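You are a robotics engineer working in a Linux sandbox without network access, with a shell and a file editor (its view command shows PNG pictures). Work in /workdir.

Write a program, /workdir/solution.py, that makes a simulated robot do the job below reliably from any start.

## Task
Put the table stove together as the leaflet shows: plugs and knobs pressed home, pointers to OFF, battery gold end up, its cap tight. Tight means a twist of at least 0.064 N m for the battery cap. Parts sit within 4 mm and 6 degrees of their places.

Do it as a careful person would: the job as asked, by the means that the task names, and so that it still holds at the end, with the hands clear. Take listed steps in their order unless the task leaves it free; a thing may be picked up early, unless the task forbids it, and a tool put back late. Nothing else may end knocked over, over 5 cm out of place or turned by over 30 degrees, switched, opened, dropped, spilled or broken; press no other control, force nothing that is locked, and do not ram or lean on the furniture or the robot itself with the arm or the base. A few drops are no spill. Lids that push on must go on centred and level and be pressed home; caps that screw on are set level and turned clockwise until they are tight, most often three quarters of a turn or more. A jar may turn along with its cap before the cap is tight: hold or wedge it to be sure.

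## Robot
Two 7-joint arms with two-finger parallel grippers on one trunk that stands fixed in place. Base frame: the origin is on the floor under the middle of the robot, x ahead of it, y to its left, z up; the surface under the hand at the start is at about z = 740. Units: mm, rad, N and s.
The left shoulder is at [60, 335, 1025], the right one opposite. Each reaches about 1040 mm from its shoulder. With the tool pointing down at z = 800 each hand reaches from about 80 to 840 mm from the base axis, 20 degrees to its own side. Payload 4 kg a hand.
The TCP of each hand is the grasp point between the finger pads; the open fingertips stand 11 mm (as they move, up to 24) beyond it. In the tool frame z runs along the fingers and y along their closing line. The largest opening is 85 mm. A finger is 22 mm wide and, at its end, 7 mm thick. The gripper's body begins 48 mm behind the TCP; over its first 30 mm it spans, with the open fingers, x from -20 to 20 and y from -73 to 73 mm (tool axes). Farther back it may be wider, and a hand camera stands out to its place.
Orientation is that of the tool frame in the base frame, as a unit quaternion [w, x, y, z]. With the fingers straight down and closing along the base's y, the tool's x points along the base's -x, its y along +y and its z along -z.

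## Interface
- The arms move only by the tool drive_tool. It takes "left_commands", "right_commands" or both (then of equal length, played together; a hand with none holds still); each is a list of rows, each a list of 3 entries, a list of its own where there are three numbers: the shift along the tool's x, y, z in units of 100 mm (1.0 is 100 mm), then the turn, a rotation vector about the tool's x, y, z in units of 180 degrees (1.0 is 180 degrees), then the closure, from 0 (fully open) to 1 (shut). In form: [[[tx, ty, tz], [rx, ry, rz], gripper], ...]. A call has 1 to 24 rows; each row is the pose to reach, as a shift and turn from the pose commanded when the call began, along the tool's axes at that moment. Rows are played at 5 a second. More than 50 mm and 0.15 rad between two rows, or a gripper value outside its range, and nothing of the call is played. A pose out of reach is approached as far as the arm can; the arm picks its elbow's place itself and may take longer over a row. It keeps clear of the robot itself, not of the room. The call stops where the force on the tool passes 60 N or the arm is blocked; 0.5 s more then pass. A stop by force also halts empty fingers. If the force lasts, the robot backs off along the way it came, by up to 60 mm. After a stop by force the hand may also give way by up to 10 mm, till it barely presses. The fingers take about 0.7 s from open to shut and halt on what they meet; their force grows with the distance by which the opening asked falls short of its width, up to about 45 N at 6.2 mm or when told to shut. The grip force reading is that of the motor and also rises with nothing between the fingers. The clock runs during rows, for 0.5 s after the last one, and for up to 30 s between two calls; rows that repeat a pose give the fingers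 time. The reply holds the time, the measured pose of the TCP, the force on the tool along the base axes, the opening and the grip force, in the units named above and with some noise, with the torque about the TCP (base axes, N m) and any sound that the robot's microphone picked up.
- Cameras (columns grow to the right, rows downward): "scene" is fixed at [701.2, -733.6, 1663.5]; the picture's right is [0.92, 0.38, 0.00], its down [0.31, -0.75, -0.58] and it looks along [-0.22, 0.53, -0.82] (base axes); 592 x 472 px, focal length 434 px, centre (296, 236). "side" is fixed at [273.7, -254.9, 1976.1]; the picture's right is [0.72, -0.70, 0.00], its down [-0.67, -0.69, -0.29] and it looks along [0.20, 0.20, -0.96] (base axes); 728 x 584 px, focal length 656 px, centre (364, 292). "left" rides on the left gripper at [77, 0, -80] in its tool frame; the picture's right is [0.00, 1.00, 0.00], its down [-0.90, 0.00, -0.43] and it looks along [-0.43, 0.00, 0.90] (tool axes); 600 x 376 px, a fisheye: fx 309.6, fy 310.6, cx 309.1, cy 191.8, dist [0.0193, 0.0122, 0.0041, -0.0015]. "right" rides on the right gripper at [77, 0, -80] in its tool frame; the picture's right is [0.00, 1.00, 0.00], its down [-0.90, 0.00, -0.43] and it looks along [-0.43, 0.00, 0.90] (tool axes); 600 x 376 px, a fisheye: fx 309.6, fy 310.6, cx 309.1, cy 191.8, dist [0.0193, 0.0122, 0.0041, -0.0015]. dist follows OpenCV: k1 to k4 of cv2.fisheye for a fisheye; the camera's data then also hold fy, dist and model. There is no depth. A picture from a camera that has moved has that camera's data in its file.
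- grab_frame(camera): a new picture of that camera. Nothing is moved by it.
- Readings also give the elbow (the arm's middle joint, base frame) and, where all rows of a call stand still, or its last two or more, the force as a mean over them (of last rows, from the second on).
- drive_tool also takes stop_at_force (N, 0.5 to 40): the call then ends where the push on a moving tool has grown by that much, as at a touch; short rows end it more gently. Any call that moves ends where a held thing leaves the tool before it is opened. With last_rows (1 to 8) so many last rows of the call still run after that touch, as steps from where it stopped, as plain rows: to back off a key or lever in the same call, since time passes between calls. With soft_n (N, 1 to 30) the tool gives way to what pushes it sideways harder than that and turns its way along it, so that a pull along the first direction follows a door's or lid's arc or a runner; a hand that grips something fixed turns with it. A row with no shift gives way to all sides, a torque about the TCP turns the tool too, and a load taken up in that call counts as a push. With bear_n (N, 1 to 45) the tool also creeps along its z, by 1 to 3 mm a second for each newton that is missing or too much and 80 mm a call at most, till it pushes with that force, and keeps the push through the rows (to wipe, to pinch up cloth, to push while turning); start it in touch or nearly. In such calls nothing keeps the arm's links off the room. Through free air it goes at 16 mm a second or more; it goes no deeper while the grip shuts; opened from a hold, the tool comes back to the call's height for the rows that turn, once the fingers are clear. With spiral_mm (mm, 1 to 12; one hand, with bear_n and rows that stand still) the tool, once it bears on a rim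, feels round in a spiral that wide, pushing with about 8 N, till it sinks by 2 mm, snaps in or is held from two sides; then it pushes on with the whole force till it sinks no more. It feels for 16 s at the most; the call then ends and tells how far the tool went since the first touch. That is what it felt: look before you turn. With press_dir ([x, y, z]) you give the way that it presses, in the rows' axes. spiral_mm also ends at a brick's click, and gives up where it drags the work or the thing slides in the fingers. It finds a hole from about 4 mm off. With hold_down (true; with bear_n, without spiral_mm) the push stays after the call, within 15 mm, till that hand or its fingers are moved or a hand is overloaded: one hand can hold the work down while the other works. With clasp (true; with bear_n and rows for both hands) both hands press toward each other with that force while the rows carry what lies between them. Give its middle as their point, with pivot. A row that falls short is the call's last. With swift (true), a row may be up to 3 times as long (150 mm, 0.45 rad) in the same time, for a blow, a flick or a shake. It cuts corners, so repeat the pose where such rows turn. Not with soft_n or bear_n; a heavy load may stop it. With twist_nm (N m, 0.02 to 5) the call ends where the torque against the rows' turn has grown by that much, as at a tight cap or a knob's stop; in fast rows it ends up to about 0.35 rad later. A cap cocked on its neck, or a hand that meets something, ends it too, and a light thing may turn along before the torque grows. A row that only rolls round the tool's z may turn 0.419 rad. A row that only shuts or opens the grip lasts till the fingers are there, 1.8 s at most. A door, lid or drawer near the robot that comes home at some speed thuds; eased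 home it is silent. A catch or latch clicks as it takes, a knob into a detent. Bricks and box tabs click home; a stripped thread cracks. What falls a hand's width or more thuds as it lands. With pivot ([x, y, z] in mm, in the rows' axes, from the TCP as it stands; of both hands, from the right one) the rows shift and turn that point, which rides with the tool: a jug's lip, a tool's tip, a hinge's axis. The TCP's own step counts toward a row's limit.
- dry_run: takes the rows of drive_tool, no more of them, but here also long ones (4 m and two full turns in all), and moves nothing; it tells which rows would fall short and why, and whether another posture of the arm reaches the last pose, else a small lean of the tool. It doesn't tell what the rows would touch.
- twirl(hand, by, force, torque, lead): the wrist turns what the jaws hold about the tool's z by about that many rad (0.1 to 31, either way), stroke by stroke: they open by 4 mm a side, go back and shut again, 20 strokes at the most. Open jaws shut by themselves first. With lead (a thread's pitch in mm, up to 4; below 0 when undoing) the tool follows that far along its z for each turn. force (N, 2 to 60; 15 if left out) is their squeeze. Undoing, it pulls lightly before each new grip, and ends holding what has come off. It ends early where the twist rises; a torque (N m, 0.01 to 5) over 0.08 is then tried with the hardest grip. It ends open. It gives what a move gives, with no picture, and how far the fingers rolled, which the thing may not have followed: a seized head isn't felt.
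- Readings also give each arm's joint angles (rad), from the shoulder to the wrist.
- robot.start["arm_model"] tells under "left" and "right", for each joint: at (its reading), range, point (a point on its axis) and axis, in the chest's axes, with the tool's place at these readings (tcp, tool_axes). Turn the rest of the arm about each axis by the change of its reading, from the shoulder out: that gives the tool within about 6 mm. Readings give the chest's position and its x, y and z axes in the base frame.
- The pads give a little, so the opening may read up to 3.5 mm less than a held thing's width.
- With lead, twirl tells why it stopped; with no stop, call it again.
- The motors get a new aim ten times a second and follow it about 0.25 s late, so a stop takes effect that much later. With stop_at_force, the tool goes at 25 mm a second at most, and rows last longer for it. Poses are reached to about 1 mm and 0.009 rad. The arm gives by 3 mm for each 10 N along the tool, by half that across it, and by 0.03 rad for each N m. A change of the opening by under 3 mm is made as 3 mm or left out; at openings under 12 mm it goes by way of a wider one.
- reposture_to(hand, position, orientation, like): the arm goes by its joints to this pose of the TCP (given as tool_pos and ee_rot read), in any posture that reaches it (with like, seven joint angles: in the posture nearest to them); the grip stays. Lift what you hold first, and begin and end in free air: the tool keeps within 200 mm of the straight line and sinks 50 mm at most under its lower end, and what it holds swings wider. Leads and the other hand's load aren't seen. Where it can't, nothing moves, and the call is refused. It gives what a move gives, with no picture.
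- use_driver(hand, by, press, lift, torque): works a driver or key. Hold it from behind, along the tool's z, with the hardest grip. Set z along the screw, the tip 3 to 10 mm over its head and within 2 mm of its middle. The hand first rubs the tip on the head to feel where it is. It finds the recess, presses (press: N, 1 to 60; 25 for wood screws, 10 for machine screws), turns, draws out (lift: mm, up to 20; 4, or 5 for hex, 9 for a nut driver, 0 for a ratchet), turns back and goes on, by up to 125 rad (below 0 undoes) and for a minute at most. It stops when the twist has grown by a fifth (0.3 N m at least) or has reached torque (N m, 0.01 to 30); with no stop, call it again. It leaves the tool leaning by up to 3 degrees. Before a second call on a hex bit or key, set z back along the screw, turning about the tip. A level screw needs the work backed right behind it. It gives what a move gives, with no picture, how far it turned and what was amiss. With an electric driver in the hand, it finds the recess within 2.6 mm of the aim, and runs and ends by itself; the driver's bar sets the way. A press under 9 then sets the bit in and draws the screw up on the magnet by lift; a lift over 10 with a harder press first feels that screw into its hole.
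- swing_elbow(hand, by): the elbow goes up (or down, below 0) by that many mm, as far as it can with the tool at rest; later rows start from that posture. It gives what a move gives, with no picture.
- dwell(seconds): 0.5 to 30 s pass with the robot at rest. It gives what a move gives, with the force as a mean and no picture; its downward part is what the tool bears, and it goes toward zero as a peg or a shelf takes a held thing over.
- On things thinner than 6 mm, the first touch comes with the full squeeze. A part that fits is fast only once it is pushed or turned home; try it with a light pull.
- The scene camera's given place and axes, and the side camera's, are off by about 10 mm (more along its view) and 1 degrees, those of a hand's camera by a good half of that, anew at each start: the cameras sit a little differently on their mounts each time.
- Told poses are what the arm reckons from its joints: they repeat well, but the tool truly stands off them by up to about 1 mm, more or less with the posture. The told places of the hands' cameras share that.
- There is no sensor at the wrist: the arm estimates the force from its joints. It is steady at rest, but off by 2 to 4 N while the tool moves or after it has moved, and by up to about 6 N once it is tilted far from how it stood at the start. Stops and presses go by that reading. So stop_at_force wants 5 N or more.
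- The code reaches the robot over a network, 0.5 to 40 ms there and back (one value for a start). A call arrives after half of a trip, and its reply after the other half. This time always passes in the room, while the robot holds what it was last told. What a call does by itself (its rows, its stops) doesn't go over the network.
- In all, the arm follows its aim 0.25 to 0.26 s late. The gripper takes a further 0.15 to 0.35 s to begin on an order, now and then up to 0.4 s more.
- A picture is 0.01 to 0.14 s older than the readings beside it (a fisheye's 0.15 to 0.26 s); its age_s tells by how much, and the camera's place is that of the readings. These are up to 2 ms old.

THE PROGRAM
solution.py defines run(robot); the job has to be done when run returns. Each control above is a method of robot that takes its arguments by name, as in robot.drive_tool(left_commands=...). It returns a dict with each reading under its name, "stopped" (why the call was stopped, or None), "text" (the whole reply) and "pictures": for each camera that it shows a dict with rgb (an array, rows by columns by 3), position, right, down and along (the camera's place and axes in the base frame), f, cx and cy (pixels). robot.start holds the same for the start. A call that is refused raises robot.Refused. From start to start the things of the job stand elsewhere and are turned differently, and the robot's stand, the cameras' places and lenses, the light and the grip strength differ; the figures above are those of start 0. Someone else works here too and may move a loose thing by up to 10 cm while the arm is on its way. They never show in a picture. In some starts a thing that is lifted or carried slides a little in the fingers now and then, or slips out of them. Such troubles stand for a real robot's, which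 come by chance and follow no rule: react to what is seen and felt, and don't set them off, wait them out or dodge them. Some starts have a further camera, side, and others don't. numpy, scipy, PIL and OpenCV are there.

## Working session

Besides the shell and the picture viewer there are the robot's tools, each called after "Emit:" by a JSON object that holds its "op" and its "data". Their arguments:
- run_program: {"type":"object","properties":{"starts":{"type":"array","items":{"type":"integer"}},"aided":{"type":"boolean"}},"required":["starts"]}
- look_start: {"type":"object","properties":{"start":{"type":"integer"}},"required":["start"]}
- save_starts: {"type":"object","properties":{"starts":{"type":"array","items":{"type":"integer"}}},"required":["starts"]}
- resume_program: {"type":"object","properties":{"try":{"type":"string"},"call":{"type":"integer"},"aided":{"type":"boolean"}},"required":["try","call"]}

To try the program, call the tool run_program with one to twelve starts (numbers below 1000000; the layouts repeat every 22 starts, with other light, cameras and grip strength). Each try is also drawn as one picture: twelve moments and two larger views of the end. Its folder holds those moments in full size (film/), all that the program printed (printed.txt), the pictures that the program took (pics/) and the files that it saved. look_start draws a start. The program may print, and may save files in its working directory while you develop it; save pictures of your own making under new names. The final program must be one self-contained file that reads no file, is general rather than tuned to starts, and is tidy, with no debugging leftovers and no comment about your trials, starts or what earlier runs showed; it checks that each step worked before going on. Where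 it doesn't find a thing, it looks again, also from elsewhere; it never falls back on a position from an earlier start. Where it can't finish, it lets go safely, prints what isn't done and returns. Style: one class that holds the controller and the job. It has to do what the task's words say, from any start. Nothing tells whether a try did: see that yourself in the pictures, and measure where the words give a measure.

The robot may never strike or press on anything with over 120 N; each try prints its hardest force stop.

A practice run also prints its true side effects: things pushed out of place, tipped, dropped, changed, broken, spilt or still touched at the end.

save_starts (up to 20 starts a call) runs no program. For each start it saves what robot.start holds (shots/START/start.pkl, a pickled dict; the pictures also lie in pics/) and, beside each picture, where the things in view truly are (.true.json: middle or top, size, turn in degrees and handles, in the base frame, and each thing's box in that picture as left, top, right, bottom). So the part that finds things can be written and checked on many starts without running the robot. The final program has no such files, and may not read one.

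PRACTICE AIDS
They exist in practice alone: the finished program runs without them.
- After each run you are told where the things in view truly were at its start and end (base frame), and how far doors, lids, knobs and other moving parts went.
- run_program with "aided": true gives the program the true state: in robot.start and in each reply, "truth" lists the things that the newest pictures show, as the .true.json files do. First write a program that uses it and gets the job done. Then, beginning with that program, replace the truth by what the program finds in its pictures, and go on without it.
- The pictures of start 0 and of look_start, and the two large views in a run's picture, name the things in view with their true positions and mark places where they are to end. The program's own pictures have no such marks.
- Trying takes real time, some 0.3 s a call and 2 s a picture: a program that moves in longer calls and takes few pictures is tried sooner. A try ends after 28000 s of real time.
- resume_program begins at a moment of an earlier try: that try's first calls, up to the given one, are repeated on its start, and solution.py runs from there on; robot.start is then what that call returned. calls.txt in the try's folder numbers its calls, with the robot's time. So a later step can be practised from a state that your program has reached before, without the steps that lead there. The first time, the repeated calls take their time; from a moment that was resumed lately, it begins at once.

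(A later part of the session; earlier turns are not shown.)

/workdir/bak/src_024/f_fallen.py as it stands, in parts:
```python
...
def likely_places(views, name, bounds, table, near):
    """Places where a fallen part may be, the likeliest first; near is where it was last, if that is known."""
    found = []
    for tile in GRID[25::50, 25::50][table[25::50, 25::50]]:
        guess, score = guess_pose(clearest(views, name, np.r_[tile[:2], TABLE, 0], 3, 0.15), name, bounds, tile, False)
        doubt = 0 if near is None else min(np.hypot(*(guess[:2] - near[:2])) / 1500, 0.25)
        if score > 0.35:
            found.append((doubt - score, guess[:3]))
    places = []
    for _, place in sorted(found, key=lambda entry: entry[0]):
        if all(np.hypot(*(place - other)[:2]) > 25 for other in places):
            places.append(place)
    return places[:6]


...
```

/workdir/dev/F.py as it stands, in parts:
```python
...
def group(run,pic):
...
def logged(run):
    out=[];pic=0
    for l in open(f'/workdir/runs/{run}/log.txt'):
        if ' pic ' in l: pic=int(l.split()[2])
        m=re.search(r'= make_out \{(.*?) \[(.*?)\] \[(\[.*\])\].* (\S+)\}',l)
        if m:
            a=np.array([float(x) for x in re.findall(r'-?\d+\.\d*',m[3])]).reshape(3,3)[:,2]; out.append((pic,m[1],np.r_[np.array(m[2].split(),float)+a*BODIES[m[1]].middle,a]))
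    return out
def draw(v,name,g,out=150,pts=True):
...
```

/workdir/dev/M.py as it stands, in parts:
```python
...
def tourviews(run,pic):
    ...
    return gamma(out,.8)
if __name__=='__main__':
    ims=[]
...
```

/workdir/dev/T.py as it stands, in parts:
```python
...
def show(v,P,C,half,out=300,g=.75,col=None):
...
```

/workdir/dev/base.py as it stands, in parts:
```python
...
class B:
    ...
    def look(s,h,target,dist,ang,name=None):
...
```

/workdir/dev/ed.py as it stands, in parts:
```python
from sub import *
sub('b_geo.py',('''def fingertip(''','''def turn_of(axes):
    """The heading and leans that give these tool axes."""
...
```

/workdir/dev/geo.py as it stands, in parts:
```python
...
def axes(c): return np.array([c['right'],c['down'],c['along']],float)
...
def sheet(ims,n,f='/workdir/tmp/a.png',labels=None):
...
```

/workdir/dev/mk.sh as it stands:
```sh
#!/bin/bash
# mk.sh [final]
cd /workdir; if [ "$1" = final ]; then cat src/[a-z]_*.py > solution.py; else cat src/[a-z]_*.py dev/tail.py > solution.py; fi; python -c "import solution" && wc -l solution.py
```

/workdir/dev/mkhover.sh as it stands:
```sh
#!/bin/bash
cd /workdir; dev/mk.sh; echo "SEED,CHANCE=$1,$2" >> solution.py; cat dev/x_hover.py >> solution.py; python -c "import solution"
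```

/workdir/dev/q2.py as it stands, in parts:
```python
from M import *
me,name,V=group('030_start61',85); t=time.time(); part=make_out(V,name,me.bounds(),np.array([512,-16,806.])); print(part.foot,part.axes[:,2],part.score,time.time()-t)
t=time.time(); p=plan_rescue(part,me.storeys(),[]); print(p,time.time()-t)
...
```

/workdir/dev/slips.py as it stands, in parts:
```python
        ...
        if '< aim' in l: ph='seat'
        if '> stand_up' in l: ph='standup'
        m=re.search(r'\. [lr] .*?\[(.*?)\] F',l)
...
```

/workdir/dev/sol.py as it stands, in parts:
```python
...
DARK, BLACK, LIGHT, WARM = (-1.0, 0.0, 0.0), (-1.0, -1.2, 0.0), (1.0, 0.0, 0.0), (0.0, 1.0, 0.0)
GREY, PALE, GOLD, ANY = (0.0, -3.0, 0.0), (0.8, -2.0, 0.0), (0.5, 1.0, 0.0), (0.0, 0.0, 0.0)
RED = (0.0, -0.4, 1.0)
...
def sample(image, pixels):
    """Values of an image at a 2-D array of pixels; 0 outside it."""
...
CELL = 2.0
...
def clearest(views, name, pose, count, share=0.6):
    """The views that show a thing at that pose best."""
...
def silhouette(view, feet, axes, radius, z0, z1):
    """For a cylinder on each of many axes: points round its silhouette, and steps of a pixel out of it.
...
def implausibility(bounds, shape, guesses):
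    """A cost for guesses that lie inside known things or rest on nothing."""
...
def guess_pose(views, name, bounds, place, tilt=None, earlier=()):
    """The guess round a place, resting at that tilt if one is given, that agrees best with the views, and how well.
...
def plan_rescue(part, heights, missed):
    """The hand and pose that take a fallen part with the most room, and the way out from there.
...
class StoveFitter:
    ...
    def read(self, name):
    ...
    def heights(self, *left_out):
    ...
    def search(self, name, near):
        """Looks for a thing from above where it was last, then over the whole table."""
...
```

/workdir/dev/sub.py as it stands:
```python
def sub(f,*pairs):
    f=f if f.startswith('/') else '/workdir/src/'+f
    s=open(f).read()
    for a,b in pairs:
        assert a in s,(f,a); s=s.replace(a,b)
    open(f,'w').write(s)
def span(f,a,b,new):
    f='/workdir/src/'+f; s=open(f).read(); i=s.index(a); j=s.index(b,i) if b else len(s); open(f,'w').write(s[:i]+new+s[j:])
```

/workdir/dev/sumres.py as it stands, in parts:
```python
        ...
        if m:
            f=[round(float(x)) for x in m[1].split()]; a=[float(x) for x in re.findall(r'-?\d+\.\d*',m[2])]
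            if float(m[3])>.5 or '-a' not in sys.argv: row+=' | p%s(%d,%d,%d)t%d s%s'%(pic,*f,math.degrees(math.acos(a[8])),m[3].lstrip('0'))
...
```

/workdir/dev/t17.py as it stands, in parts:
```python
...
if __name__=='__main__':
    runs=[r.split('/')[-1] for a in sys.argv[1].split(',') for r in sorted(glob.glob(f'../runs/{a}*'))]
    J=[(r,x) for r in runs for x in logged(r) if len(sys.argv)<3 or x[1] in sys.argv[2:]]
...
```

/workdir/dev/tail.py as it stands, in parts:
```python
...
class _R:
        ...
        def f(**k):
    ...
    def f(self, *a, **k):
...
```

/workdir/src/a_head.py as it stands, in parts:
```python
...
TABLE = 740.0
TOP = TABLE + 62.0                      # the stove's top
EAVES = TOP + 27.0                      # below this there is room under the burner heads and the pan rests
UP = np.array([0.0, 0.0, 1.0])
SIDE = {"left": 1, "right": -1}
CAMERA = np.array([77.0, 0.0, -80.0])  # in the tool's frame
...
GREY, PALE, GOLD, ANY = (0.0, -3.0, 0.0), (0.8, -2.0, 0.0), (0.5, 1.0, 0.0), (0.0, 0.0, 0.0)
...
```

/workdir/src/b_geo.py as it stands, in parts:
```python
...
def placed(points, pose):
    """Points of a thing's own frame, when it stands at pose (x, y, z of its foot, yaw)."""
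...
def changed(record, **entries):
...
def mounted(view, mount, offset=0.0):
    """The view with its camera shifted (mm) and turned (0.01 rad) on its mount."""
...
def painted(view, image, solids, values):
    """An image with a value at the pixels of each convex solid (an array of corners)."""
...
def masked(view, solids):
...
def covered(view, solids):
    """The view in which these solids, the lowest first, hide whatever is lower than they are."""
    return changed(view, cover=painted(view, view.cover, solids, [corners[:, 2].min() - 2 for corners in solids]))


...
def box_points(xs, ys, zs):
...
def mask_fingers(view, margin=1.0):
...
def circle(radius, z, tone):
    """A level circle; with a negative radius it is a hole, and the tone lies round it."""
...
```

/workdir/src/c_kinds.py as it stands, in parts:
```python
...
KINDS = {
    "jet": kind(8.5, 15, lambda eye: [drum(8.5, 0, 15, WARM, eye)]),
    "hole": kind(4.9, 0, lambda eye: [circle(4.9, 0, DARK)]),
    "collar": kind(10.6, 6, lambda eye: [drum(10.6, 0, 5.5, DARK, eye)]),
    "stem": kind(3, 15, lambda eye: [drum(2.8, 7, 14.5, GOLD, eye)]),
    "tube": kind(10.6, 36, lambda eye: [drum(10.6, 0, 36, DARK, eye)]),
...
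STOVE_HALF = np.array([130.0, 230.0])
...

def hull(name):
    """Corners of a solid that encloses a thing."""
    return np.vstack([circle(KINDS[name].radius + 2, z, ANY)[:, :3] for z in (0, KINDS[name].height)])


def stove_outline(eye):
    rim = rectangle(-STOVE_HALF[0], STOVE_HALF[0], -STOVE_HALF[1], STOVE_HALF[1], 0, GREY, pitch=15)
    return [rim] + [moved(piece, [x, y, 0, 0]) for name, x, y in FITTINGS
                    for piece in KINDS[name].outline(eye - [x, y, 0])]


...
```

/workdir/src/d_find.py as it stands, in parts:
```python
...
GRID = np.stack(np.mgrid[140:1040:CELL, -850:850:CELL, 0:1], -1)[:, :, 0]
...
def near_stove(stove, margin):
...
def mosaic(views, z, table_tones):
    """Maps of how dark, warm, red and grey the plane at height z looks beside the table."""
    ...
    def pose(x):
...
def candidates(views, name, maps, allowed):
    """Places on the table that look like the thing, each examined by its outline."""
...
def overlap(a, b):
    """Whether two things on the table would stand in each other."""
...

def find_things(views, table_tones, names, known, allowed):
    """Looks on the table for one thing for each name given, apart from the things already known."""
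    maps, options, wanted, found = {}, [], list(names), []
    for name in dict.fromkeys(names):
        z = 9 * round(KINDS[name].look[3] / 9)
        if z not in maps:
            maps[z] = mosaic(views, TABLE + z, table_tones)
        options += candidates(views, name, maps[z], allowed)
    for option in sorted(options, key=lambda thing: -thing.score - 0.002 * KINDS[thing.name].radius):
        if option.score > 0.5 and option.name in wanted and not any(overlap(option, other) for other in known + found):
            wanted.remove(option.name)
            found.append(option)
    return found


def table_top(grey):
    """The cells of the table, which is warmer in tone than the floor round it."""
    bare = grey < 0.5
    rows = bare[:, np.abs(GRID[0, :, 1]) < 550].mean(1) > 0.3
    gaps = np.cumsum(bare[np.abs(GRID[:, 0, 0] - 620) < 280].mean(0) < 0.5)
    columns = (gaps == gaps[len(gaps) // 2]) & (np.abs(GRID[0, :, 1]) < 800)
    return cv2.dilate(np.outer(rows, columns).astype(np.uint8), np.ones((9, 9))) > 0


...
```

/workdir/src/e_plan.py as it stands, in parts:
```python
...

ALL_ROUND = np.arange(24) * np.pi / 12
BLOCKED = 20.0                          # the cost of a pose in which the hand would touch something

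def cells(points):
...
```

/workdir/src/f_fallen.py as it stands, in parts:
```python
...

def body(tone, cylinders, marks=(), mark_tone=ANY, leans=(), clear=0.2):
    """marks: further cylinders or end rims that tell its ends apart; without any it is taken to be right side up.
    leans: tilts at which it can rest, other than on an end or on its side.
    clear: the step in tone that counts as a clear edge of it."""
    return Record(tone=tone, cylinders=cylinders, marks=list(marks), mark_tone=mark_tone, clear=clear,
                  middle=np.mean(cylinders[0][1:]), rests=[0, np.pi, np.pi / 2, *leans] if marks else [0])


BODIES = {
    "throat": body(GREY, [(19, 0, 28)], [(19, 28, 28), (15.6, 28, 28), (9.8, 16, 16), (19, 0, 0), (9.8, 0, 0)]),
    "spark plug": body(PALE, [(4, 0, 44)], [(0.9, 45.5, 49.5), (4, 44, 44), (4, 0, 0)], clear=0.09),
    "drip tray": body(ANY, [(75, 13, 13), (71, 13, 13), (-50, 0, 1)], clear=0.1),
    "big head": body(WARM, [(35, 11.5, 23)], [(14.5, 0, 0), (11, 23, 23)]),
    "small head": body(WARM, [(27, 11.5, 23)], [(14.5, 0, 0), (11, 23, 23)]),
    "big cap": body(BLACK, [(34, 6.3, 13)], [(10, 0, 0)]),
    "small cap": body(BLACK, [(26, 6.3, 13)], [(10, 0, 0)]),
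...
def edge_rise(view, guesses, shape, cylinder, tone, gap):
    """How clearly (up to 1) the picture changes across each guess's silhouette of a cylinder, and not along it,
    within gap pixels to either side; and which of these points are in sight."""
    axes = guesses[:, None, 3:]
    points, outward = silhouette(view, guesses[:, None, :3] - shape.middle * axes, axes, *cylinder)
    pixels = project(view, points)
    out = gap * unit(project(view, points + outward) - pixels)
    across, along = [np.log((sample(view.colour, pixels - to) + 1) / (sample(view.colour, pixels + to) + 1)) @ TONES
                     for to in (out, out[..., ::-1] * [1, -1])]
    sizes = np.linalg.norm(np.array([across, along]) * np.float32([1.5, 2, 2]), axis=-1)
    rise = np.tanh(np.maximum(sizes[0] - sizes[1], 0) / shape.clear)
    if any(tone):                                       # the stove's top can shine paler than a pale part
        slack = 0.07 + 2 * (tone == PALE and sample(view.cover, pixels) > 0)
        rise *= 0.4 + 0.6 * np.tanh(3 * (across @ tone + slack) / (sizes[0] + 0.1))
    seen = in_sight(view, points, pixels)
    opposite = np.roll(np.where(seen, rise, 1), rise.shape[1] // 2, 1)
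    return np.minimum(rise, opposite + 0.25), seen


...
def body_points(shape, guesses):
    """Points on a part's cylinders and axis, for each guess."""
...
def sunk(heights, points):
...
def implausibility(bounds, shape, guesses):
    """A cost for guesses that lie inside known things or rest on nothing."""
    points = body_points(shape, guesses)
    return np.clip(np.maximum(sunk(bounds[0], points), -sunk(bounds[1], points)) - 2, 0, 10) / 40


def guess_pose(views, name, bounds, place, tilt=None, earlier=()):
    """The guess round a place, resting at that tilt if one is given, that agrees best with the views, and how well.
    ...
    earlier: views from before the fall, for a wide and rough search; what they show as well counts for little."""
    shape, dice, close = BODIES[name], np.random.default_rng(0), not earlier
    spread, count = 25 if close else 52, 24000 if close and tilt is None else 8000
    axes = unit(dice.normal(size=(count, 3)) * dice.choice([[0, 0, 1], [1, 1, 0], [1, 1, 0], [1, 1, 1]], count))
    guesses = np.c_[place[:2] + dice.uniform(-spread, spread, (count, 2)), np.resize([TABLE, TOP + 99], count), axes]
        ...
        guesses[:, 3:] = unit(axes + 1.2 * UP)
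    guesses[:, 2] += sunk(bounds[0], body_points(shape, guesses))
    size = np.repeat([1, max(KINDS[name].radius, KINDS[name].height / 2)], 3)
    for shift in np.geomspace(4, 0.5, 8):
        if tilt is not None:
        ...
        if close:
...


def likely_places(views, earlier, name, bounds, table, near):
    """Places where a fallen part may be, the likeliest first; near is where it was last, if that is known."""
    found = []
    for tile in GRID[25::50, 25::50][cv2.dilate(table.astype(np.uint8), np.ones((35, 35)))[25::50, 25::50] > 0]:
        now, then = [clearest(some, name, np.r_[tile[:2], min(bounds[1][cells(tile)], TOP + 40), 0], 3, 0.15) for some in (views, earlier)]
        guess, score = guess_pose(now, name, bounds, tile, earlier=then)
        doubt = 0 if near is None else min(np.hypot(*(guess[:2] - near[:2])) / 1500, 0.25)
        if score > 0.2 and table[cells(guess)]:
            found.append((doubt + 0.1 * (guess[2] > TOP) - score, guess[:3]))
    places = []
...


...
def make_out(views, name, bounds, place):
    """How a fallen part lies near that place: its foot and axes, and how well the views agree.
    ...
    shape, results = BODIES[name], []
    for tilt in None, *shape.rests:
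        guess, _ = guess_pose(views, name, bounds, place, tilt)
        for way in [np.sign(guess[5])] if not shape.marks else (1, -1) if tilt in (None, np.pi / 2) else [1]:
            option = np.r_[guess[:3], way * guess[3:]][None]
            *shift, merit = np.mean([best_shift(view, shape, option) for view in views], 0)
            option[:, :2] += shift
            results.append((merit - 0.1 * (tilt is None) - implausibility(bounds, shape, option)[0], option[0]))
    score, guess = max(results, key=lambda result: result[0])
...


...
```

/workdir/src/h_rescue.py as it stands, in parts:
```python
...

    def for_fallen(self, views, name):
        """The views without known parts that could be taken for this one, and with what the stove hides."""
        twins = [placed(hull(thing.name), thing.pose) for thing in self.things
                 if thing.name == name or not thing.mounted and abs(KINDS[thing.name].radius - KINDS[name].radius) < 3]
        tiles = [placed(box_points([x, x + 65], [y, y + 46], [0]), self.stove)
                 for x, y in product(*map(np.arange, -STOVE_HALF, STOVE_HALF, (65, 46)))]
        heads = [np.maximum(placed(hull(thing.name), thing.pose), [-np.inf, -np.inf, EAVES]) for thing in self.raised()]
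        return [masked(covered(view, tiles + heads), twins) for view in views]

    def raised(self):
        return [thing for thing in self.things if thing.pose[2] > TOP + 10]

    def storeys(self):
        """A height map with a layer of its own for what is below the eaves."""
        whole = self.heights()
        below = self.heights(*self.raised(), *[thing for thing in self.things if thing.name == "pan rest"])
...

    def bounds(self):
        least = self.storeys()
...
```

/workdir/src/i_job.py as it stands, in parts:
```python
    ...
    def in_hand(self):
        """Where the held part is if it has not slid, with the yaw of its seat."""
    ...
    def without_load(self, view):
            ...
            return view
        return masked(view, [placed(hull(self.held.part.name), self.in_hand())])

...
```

View /workdir/tmp/a.png

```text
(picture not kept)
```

```bash
cd /workdir/dev; cat > t23.py <<'E'
# coarse (near tiles only) + close benchmark on runs with tour pkls: t23.py coarse|close prefixes
from M import *
from multiprocessing import Pool
TRUE={('031_start1',121):(551,91),('031_start3',221):(504,157),('031_start4',80):(482,210),('031_start7',35):(535,49),('030_start61',82):(515,-20),('029_start22',176):(561,-183),('031_start0',39):(425,120)}
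SKIP={('030_start61',112),('030_start61',142),('029_start22',201),('029_start22',229),('029_start30',73),('029_start30',103),('029_start30',132),('031_start2',49),('031_start2',79)}
try: exec(open('lab23.py').read())
except FileNotFoundError: pass
def cases(run):
    out=[];pic=0;c=None
    for l in open(f'/workdir/runs/{run}/log.txt'):
        if ' pic ' in l: pic=int(l.split()[2])
        if '> rescue' in l: c=dict(run=run,pic=pic,name=l.split('rescue ')[1].strip(),looks=[]); out.append(c)
        if '> stand_up' in l or '> approach' in l: c=None
        m=re.search(r'= make_out \{(.*?) \[(.*?)\] \[(\[.*\])\].* (\S+)\}',l)
        if m and c:
            a=np.array([float(x) for x in re.findall(r'-?\d+\.\d*',m[3])]).reshape(3,3)[:,2]; c['looks'].append((pic,np.array(m[2].split(),float)+a*BODIES[m[1]].middle,float(m[4])))
    for c in out:
        b=max(c['looks'],key=lambda x:x[2],default=(0,0,0)); c['true']=np.array(TRUE[run,c['pic']],float) if (run,c['pic']) in TRUE else b[1][:2] if b[2]>.55 else None
    return [c for c in out if c['true'] is not None and (run,c['pic']) not in SKIP]
def coarse(c):
    T_=tourviews(c['run'],c['pic']+1); me,name,_=group(c['run'],c['looks'][0][0]); F=[mask_fingers(mounted(v,me.mounts[v.hand])) for v in G(c['run'],'survey-')]
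    on=near_stove(me.stove,0)[cells(c['true'])]
    if 'stove' in sys.argv and not on: return None
    near=np.hypot(*np.moveaxis(GRID[...,:2]-c['true'],-1,0))<220
    P=likely_places(me.for_fallen(T_,name),me.for_fallen(F,name),name,me.bounds(),me.table&near,None)
    r=next((i for i,p in enumerate(P) if np.hypot(*(p[:2]-c['true']))<22),9)
    return r,'%s:%d %s%s r%d'%(c['run'].replace('start',''),c['pic'],name,'*'*int(on),r)
def close(a):
    c,(pic,g,s)=a; me,name,V=group(c['run'],pic); p=make_out(V,name,me.bounds(),g)
    return np.hypot(*(p.middle[:2]-c['true']))<20,p.score,'%s:%d %s t%d %.2f(%.2f)'%(c['run'].replace('start',''),pic,name,np.degrees(np.arccos(p.axes[2,2]*.99999)),p.score,s)
if __name__=='__main__':
    C=[c for a in sys.argv[2].split(',') for r in sorted(glob.glob(f'../runs/{a}*')) if glob.glob(r+'/v001*') for c in cases(r.split('/')[-1])]
    if sys.argv[1]=='coarse':
        R=[r for r in Pool(2).map(coarse,C,1) if r]; print(len(R),'cases; not first:',[r[1] for r in R if r[0]])
    else:
        R=sorted(Pool(2).map(close,[(c,l) for c in C for l in c['looks'] if l[2]>.33 and ('stove' not in sys.argv or l[1][2]>800)],1),key=lambda r:r[1])
        print('TRUE',[r[2] for r in R if r[0]][:12]); print('FALSE',[r[2] for r in R if not r[0]][::-1][:10])
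E
export OMP_NUM_THREADS=1; time python t23.py coarse 029,030,031 stove
cat > q.py <<'E'
from sub import *
span('d_find.py','def find_things','def table_top','''def merit(things):
    return sum(thing.score - 0.4 + 0.002 * KINDS[thing.name].radius for thing in things)


def share_out(options, names, known):
    """The best options for these names, no two in the same place."""
    wanted, found = list(names), []
    for option in sorted(options, key=lambda thing: -merit([thing])):
        if option.score > 0.5 and option.name in wanted and not any(overlap(option, other) for other in known + found):
            wanted.remove(option.name)
            found.append(option)
    return found


def find_things(views, table_tones, names, known, allowed):
    """Looks on the table for one thing for each name given, apart from the things already known.
    A likeness is dropped where the things as a whole are explained better without it."""
    maps, options = {}, []
    for name in dict.fromkeys(names):
        z = 9 * round(KINDS[name].look[3] / 9)
        if z not in maps:
            maps[z] = mosaic(views, TABLE + z, table_tones)
        options += candidates(views, name, maps[z], allowed)
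    for choice in share_out(options, names, known):
        others = [option for option in options if option is not choice]
        options = max(options, others, key=lambda some: merit(share_out(some, names, known)))
    return share_out(options, names, known)


''')
sub('b_geo.py',('''    """The view in which these solids, the lowest first, hide whatever is lower than they are."""
    return changed(view, cover=painted(view, view.cover, solids, [corners[:, 2].min() - 2 for corners in solids]))''',
'''    """The view in which these solids hide whatever is lower than their tops."""
    solids = sorted(solids, key=lambda corners: corners[:, 2].max())
    return changed(view, cover=painted(view, view.cover, solids, [corners[:, 2].max() - 2 for corners in solids]))'''))
span('c_kinds.py','def hull','def stove_outline','''def hulls(name, pose):
    """Convex solids that enclose a thing at that pose with 2 mm to spare, each as an array of corners."""
    radius, top = KINDS[name].radius + 2, KINDS[name].height + 2
    if name == "block":
        return [placed(box_points([-22, 22], [-62, 62], [0, top]), pose)]
    if not KINDS[name].hole:
        return [placed(np.vstack([circle(radius, z, ANY)[:, :3] for z in (0, top)]), pose)]
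    wall = [radius - 10, radius]
    boxes = [((wall, [-12, 12], [0, 9 if name == "pan rest" else top]), yaw) for yaw in ALL_ROUND]
    if name == "pan rest":
        boxes += product([(wall, [-5, 5], [0, top]), ([36, radius], [-5, 5], [52, top])], ALL_ROUND[3::6])
    return [placed(box_points(*box), pose + [0, 0, 0, yaw]) for box, yaw in boxes]


''')
sub('e_plan.py',("ALL_ROUND = np.arange(24) * np.pi / 12\n",""))
sub('a_head.py',("SIDE = {","ALL_ROUND = np.arange(24) * np.pi / 12\nSIDE = {"))
sub('i_job.py',("[placed(hull(self.held.part.name), self.in_hand())]","hulls(self.held.part.name, self.in_hand())"))
span('h_rescue.py','    def for_fallen','    def bounds','''    def for_fallen(self, views, name):
        """The views with the stove and all known things hiding what is lower, and without this part's twin."""
        twins = [solid for thing in self.things if thing.name == name for solid in hulls(name, thing.pose)]
        solids = [solid for thing in self.things for solid in hulls(thing.name, thing.pose)]
        solids += [placed(box_points([x, x + 65], [y, y + 46], [0]), self.stove)
                   for x, y in product(*map(np.arange, -STOVE_HALF, STOVE_HALF, (65, 46)))]
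        return [masked(covered(view, solids), twins) for view in views]

    def storeys(self):
        """A height map with a layer of its own for what is below the eaves."""
        whole = self.heights()
        below = self.heights(*[thing for thing in self.things if thing.pose[2] > TOP + 10 or thing.name == "pan rest"])
        return np.dstack([np.where(whole > EAVES, below, whole), whole])

''')
sub('f_fallen.py',("doubt + 0.1 * (guess[2] > TOP) - score","doubt - score"),
("*shift, merit = ","*shift, score = "),("results.append((merit - 0.1","results.append((score - 0.1"),
('''[(34, 6.3, 13)], [(10, 0, 0)])''','''[(34, 6.3, 13)], [(10, 0, 0), (5.8, 13, 13)])'''))
E
python q.py; time python t23.py coarse 029,030,031 stove
```

```text
32 cases; not first: ['029_23:119 chrome ring* r9', '031_0:39 spark plug* r9', '031_1:121 big cap* r9', '031_3:221 chrome ring* r9', '031_7:35 spark plug* r9']
32 cases; not first: ['029_23:34 spark plug* r1', '029_23:119 chrome ring* r4', '031_0:39 spark plug* r9', '031_1:39 spark plug* r1', '031_1:121 big cap* r3', '031_3:221 chrome ring* r9', '031_7:35 spark plug* r9']
real	3m33.422s
user	6m42.810s
sys	0m12.011s

real	3m34.174s
user	6m47.479s
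sys	0m12.543s
```

```bash
cd /workdir/dev; cat > q2.py <<'E'
from t23 import *
ims=[];lab=[]
for run,pic in ('029_start23',119),('031_start0',39),('031_start1',121),('031_start3',221),('031_start7',35),('031_start1',39):
    c=next(c for c in cases(run) if c['pic']==pic); T_=tourviews(run,pic+1); me,name,_=group(run,c['looks'][0][0]); F=[mask_fingers(mounted(v,me.mounts[v.hand])) for v in G(run,'survey-')]
    now,then=[clearest(me.for_fallen(x,name),name,np.r_[c['true'],TOP,0],3,.15) for x in (T_,F)]
    g,s=guess_pose(now,name,me.bounds(),c['true'],earlier=then); print(run,name,c['true'],g,round(s,2))
    for i,v in enumerate(now):
        sh=BODIES[name]; ax=g[None,None,3:]; P=np.vstack([silhouette(v,g[None,None,:3]-sh.middle*ax,ax,*k)[0][0] for k in sh.cylinders])
        ims.append(show(v,P if i==2 else None,np.r_[c['true'],808],60,225)); lab.append(f'{run[-2:]}:{pic}' if i==0 else '')
sheet(ims,6,labels=lab)
E
python q2.py
```

```text
029_start23 chrome ring [429.71 173.74] [430.01 173.86 805.26  -0.     0.01   1.  ] 0.33
031_start0 spark plug [425. 120.] [398.7  116.52 835.19   0.1    0.09  -0.99] 0.47
031_start1 big cap [551.  91.] [553.05  91.19 812.92  -0.04   0.     1.  ] 0.36
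031_start3 chrome ring [504. 157.] [545.82 174.06 830.     0.51   0.86  -0.02] 0.29
031_start7 spark plug [535.  49.] [577.72 103.19 823.02   0.13   0.16   0.98] 0.29
031_start1 spark plug [513.76 172.97] [512.77 172.67 807.3    0.95  -0.3    0.07] 0.91
```

View /workdir/tmp/a.png

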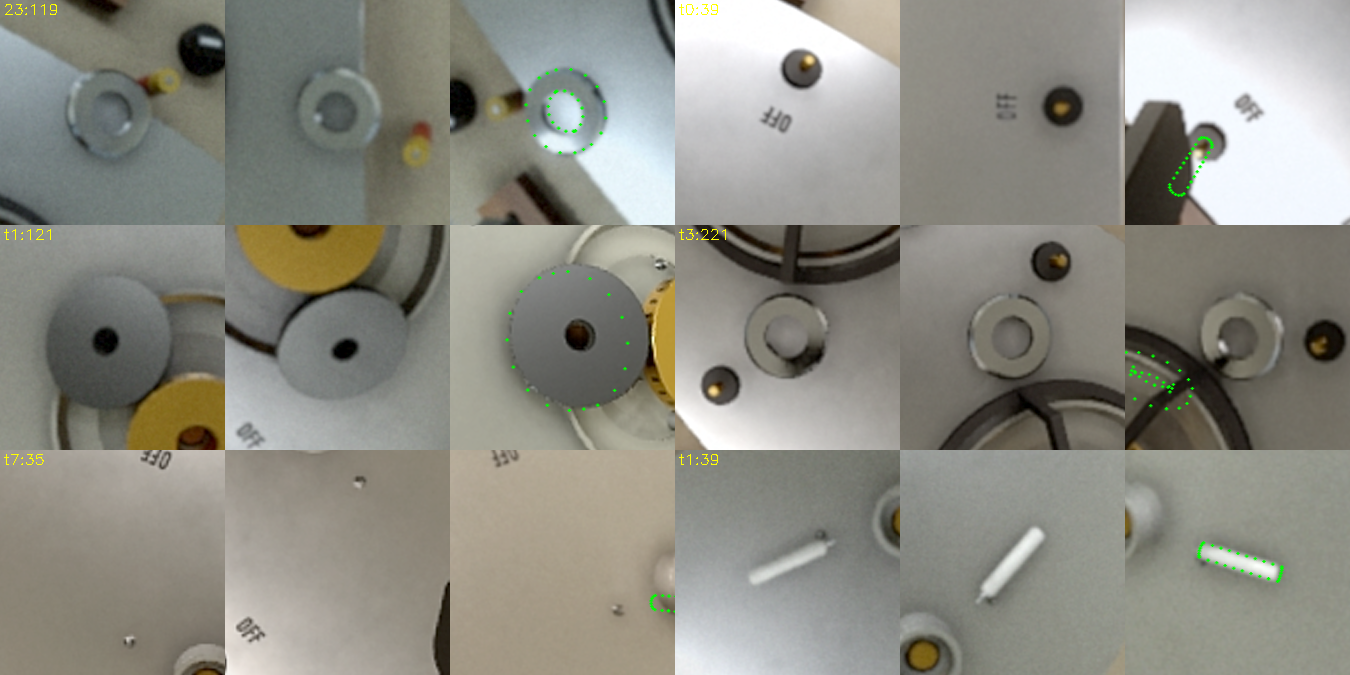

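```bash
cd /workdir/dev; export OMP_NUM_THREADS=1; echo "TRUE.update({('031_start7',35):(563,-116),('031_start0',39):(526,192)})" > lab23.py; cat > q.py <<'E'
from sub import *
sub('f_fallen.py',('''    if any(tone):                                       # the stove's top can shine paler than a pale part
        slack = 0.07 + 2 * (tone == PALE and sample(view.cover, pixels) > 0)
''','''    if any(tone):                                       # the stove's steel can look lighter or darker than any part
        slack = 0.07 + 2 * (tone not in (WARM, RED) and sample(view.cover, pixels) > 0)
'''))
span('c_kinds.py','    if not KINDS[name].hole:\n        return [placed(np.vstack','    if name == "pan rest":\n        boxes','''    if name not in ("throat", "drip tray", "pan rest"):
        return [placed(np.vstack([circle(radius, z, ANY)[:, :3] for z in (0, top)]), pose)]
    wall = [radius - (10 if name == "pan rest" else 7), radius]
    boxes = [((wall, [-radius / 7, radius / 7], [0, 9 if name == "pan rest" else top]), yaw) for yaw in ALL_ROUND]
''')
E
python q.py; python q2.py
```

```text
029_start23 chrome ring [429.71 173.74] [429.63 173.72 803.24  -0.01   0.02   1.  ] 0.62
031_start0 spark plug [526. 192.] [524.33 188.81 822.97  -0.26  -0.95   0.15] 0.95
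031_start1 big cap [551.  91.] [575.43 150.21 844.41  -0.    -0.03  -1.  ] 0.99
031_start3 chrome ring [504. 157.] [542.71 167.93 828.84   0.48   0.87   0.05] 0.55
031_start7 spark plug [ 563. -116.] [ 566.39 -142.64  826.27   -0.11   -0.08    0.99] 0.96
031_start1 spark plug [513.76 172.97] [512.71 172.84 806.53   0.95  -0.3    0.09] 0.91
```

View /workdir/tmp/a.png

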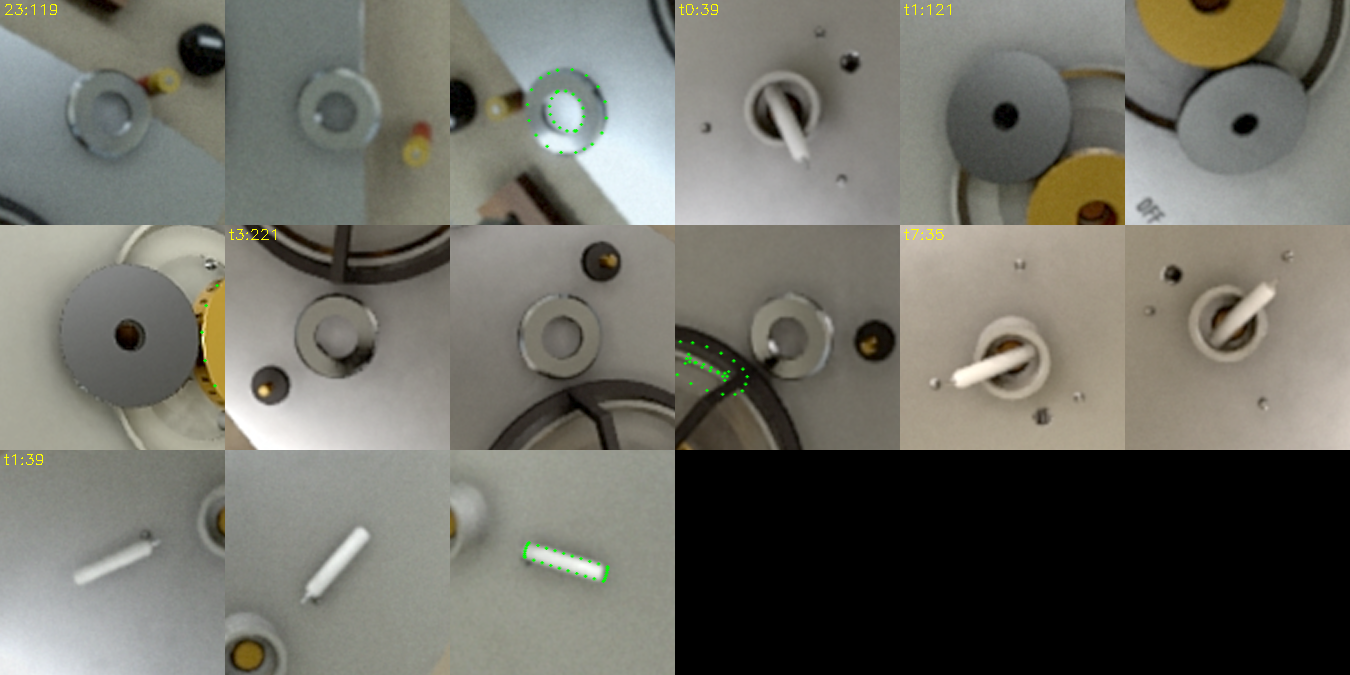

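```bash
cd /workdir/dev; export OMP_NUM_THREADS=1; cat > q.py <<'E'
from sub import *
sub('f_fallen.py',('''# the stove's steel can look lighter or darker than any part
        slack = 0.07 + 2 * (tone not in (WARM, RED) and sample(view.cover, pixels) > 0)
''','''# the stove's top can outshine a grey or pale part
        slack = 0.07 + 2 * (tone in (GREY, PALE) and sample(view.cover, pixels) > TOP - 3)
'''),
('''    """A cost for guesses that lie inside known things or rest on nothing."""
    points = body_points(shape, guesses)
    return np.clip(np.maximum(sunk(bounds[0], points), -sunk(bounds[1], points)) - 2, 0, 10) / 40
''','''    """A cost for guesses that lie inside known things, rest on nothing or stand on a thin edge."""
    points, (radius, z0, z1) = body_points(shape, guesses), shape.cylinders[0]
    on_edge = (z1 - z0 < radius / 3) & (np.abs(guesses[:, 5]) < 0.3)
    return np.clip(np.maximum(sunk(bounds[0], points), -sunk(bounds[1], points)) - 2, 0, 10) / 40 + 0.2 * on_edge
'''),
("def guess_pose(views, name, bounds, place, tilt=None, earlier=()):","def guess_pose(views, name, bounds, place, spread=26, tilt=None, earlier=()):"),
("    spread, count = 25 if close else 52, 24000 if close and tilt is None else 8000\n","    count = 24000 if close and tilt is None else 8000\n"),
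("guess_pose(views, name, bounds, place, tilt)","guess_pose(views, name, bounds, place, tilt=tilt)"),
('''    found = []
    for tile in GRID[25::50, 25::50][cv2.dilate(table.astype(np.uint8), np.ones((35, 35)))[25::50, 25::50] > 0]:
''','''    found = []
    for tile, spread in tiles(table & (bounds[1] < TOP), 50) + tiles(table & (bounds[1] >= TOP), 25):
'''),
("guess_pose(now, name, bounds, tile, earlier=then)","guess_pose(now, name, bounds, tile, spread, earlier=then)"),
('''def likely_places(''','''def tiles(region, size):
    """The middles and half widths of squares, so many cells wide, that cover a region."""
    middles = np.s_[size // 2::size, size // 2::size]
    wanted = cv2.dilate(region.astype(np.uint8), np.ones((int(0.8 * size),) * 2))[middles] > 0
    return [(middle, CELL * (size / 2 + 1)) for middle in GRID[middles][wanted]]


def likely_places('''))
E
python q.py; time python t23.py coarse 029,030,031 stove
```

```text
Still running in the background as job /tmp/bash_jobs.1000/d264625041e0 (pid 5796).
```

```bash
cd /workdir/dev; export OMP_NUM_THREADS=1; time python t23.py close 029,030,031
```

```text
TRUE ['031_5:123 small cap t7 0.48(0.66)', '031_5:135 small cap t65 0.61(0.41)', '031_7:38 spark plug t43 0.65(0.62)', '031_6:179 pan rest t0 0.66(0.58)', '031_3:147 small cap t0 0.68(0.62)', '030_61:85 small cap t9 0.68(0.36)', '029_33:153 pan rest t0 0.76(0.76)', '031_5:83 big cap t26 0.77(0.56)', '031_4:83 big cap t21 0.77(0.50)', '030_70:127 pan rest t0 0.78(0.78)', '030_63:89 knob t89 0.78(0.77)', '031_3:107 big cap t9 0.80(0.63)']
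FALSE ['031_7:53 spark plug t90 0.54(0.53)', '031_0:48 spark plug t38 0.52(0.54)', '031_7:44 spark plug t179 0.50(0.38)', '029_22:183 chrome ring t66 0.49(0.46)', '029_23:125 chrome ring t62 0.47(0.42)', '031_3:233 chrome ring t109 0.46(0.46)', '029_23:128 chrome ring t117 0.45(0.39)', '029_22:186 chrome ring t111 0.44(0.44)', '031_0:45 spark plug t90 0.44(0.60)', '029_23:122 chrome ring t67 0.43(0.43)']
real	4m26.443s
user	8m23.672s
sys	0m14.918s
```

```bash
cat /tmp/bash_jobs.1000/d264625041e0/stdout; cd /workdir/dev; cat > W.py <<'E'
# W.py run start:pic ... refit and draw
from F import *
ims=[];lab=[]
for a in sys.argv[2:]:
    s,p=map(int,a.split(':')); run=f'{sys.argv[1]}_start{s}'; me,name,V=group(run,p); g=next(x[2] for x in logged(run) if x[0]==p)
    r=make_out(V,name,me.bounds(),g[:3]); g=np.r_[r.middle,r.axes[:,2]]; pl=plan_rescue(r,me.storeys(),[]); print(a,g,round(r.score,2),'impl',implausibility(me.bounds(),BODIES[name],g[None]),'plan',round(pl.cost,1),np.array(pl.grip.lean),pl.handed)
    for i in range(3): ims.append(draw(V[min(i,len(V)-1)],name,g,out=230,pts=i<2)); lab.append(a if i==0 else '')
sheet(ims,6,labels=lab)
E
python W.py 031 5:123 5:135 7:38 0:42
```

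```text
32 cases; not first: ['029_23:119 chrome ring* r1', '031_3:221 chrome ring* r5']
5:123 [478.57 -89.96 826.64   0.13   0.04   0.99] 0.48 impl [0.] plan 3.4 [0. 0.] False
5:135 [475.49 -92.32 829.12  -0.84  -0.35   0.41] 0.61 impl [0.] plan 0.2 [0.79 0.  ] False
7:38 [ 572.61 -117.44  831.86   -0.08   -0.68    0.73] 0.65 impl [0.] plan 3.8 [0.79 0.  ] False
0:42 [525.5  186.29 831.16  -0.19  -0.92   0.33] 0.97 impl [0.] plan 3.6 [0.79 0.  ] False
```

View /workdir/tmp/a.png

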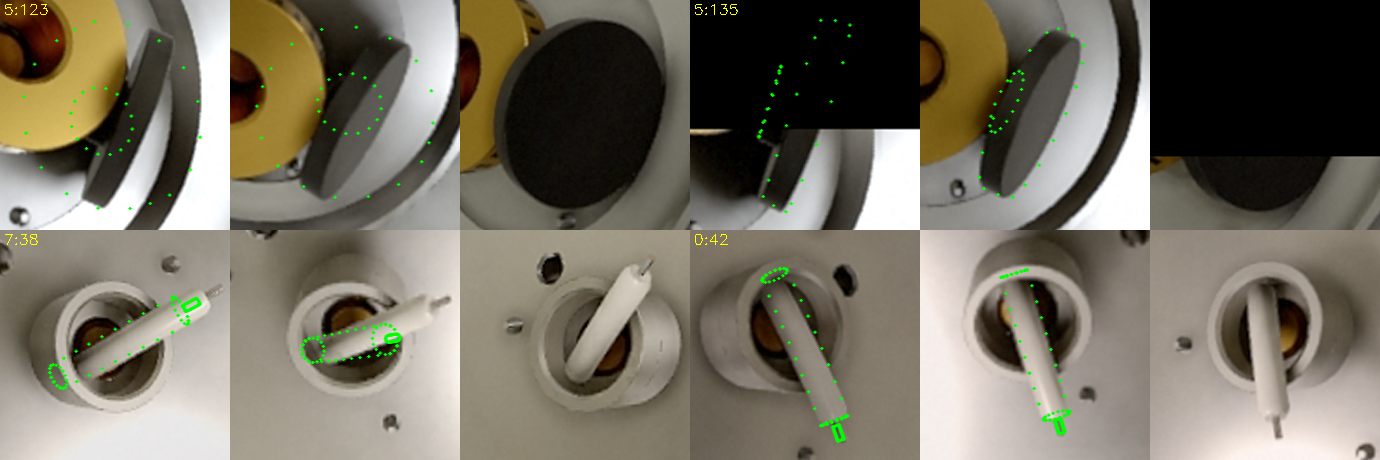

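```bash
cd /workdir/dev; export OMP_NUM_THREADS=1; cat > q.py <<'E'
from sub import *
sub('f_fallen.py',
("    shape, dice, close = BODIES[name], np.random.default_rng(0), not earlier\n","    shape, close = BODIES[name], not earlier\n"),
("dice.","DICE."),
("def body(tone","DICE = np.random.default_rng(0)\n\n\ndef body(tone"),
('''    guesses[:, 2] += sunk(bounds[0], body_points(shape, guesses))
    size''','''    guesses[:, 2] += sunk(bounds[0], body_points(shape, guesses))
    guesses[:, 2] += np.clip(sunk(bounds[1], body_points(shape, guesses)), 0, 20) * DICE.uniform(-1, 1, count).clip(0)
    size'''),
("    for tilt in None, *shape.rests:\n","    for tilt in shape.rests + [None] * (4 if place[2] > TOP else 1):\n"))
E
python q.py; python W.py 031 5:123 7:38 0:42 4:83 3:147;  python W.py 031 7:38 5:123; python W.py 030 61:85; grep -n -B3 -A40 "> seat drip tray" ../runs/030_start70/log.txt | awk '$2>340 && $2<395' | cut -c1-215 | grep -v "^.*> \|pic"
```

```text
5:123 [475.85 -92.33 828.25  -0.83  -0.36   0.43] 0.64 impl [0.] plan 0.9 [0.79 0.  ] False
7:38 [ 569.99 -125.17  831.71   -0.17   -0.91    0.38] 0.87 impl [0.] plan 3.3 [0.79 0.  ] False
0:42 [525.54 186.31 831.18  -0.19  -0.92   0.33] 0.97 impl [0.] plan 3.6 [0.79 0.  ] False
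4:83 [480.84 209.65 821.71  -0.31   0.2    0.93] 0.78 impl [0.] plan -1.2 [-0.26  0.  ] False
3:147 [569.23 -50.51 810.41   0.06   0.1    0.99] 0.68 impl [0.01] plan 4.4 [0.26 0.  ] False
7:38 [ 569.84 -125.2   831.88   -0.17   -0.92    0.36] 0.86 impl [0.] plan 3.4 [0.79 0.  ] False
5:123 [475.25 -92.15 826.86  -0.84  -0.35   0.42] 0.67 impl [0.] plan 1.2 [0.79 0.  ] False
61:85 [512.77 -19.82 812.77   0.09  -0.13   0.99] 0.7 impl [0.] plan 2.9 [0. 0.] False
421- 373.2     . r 4 {'stop_at_force': 8} [415.9, -266.3, 768.1] F [-4.0, 0.0, 0.5] w 14.0 q7 -1.002  
422- 374.6     . r 2  [415.8, -266.4, 768.3] F [-3.9, 0.0, 0.4] w 2.9 q7 -1.005  
423- 376.1     . r 5  [415.9, -265.8, 792.4] F [-2.5, -1.2, -0.5] w 2.9 q7 -1.005  
426- 380.6     . r 20  [478.6, -8.3, 885.3] F [-1.6, 0.0, -1.0] w 2.9 q7 -0.295  
428- 380.6   fit aim-driptray [535.47 -65.34 802.    -0.  ] d [ 0.45 -1.16  0.    0.  ] score 0.63
430- 380.6   fit held_offset- [539.51 -69.25 856.24  -0.  ] d [ 4.72 -3.87  0.    0.  ] score 0.26
431- 380.6   fit held_offset- [539.53 -69.38 856.24  -0.  ] d [ 0.01 -0.14  0.    0.  ] score 0.26
432- 380.6 < held_offset  [ 0. -0.  0.  0.]
433- 380.6 < aim drip tray ([479.44  -9.31 830.3 ] [ 0.79  0.   -0.35])
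434- 381.9     . r 4  [479.7, -9.4, 870.3] F [-1.1, 0.1, -0.2] w 2.9 q7 -0.307  
435- 386.0     . r 20 {'stop_at_force': 6} [478.8, -9.2, 834.7] F [-0.9, 0.3, 0.6] w 2.9 q7 -0.349 STOP stopped in row 18 (right hand): the force on the tool changed by as much as was asked 
```

```bash
cd /workdir; cp -r src bak/src_032; dev/mkhover.sh 2 "{'':.3,'big cap':.5,'small cap':.6,'simmer cap':.6,'drip tray':.25,'pan rest':.25,'throat':.15,'battery':.7,'battery cap':.7,'chrome ring':.4,'knob':.4}"
```

```text
1873 solution.py
```

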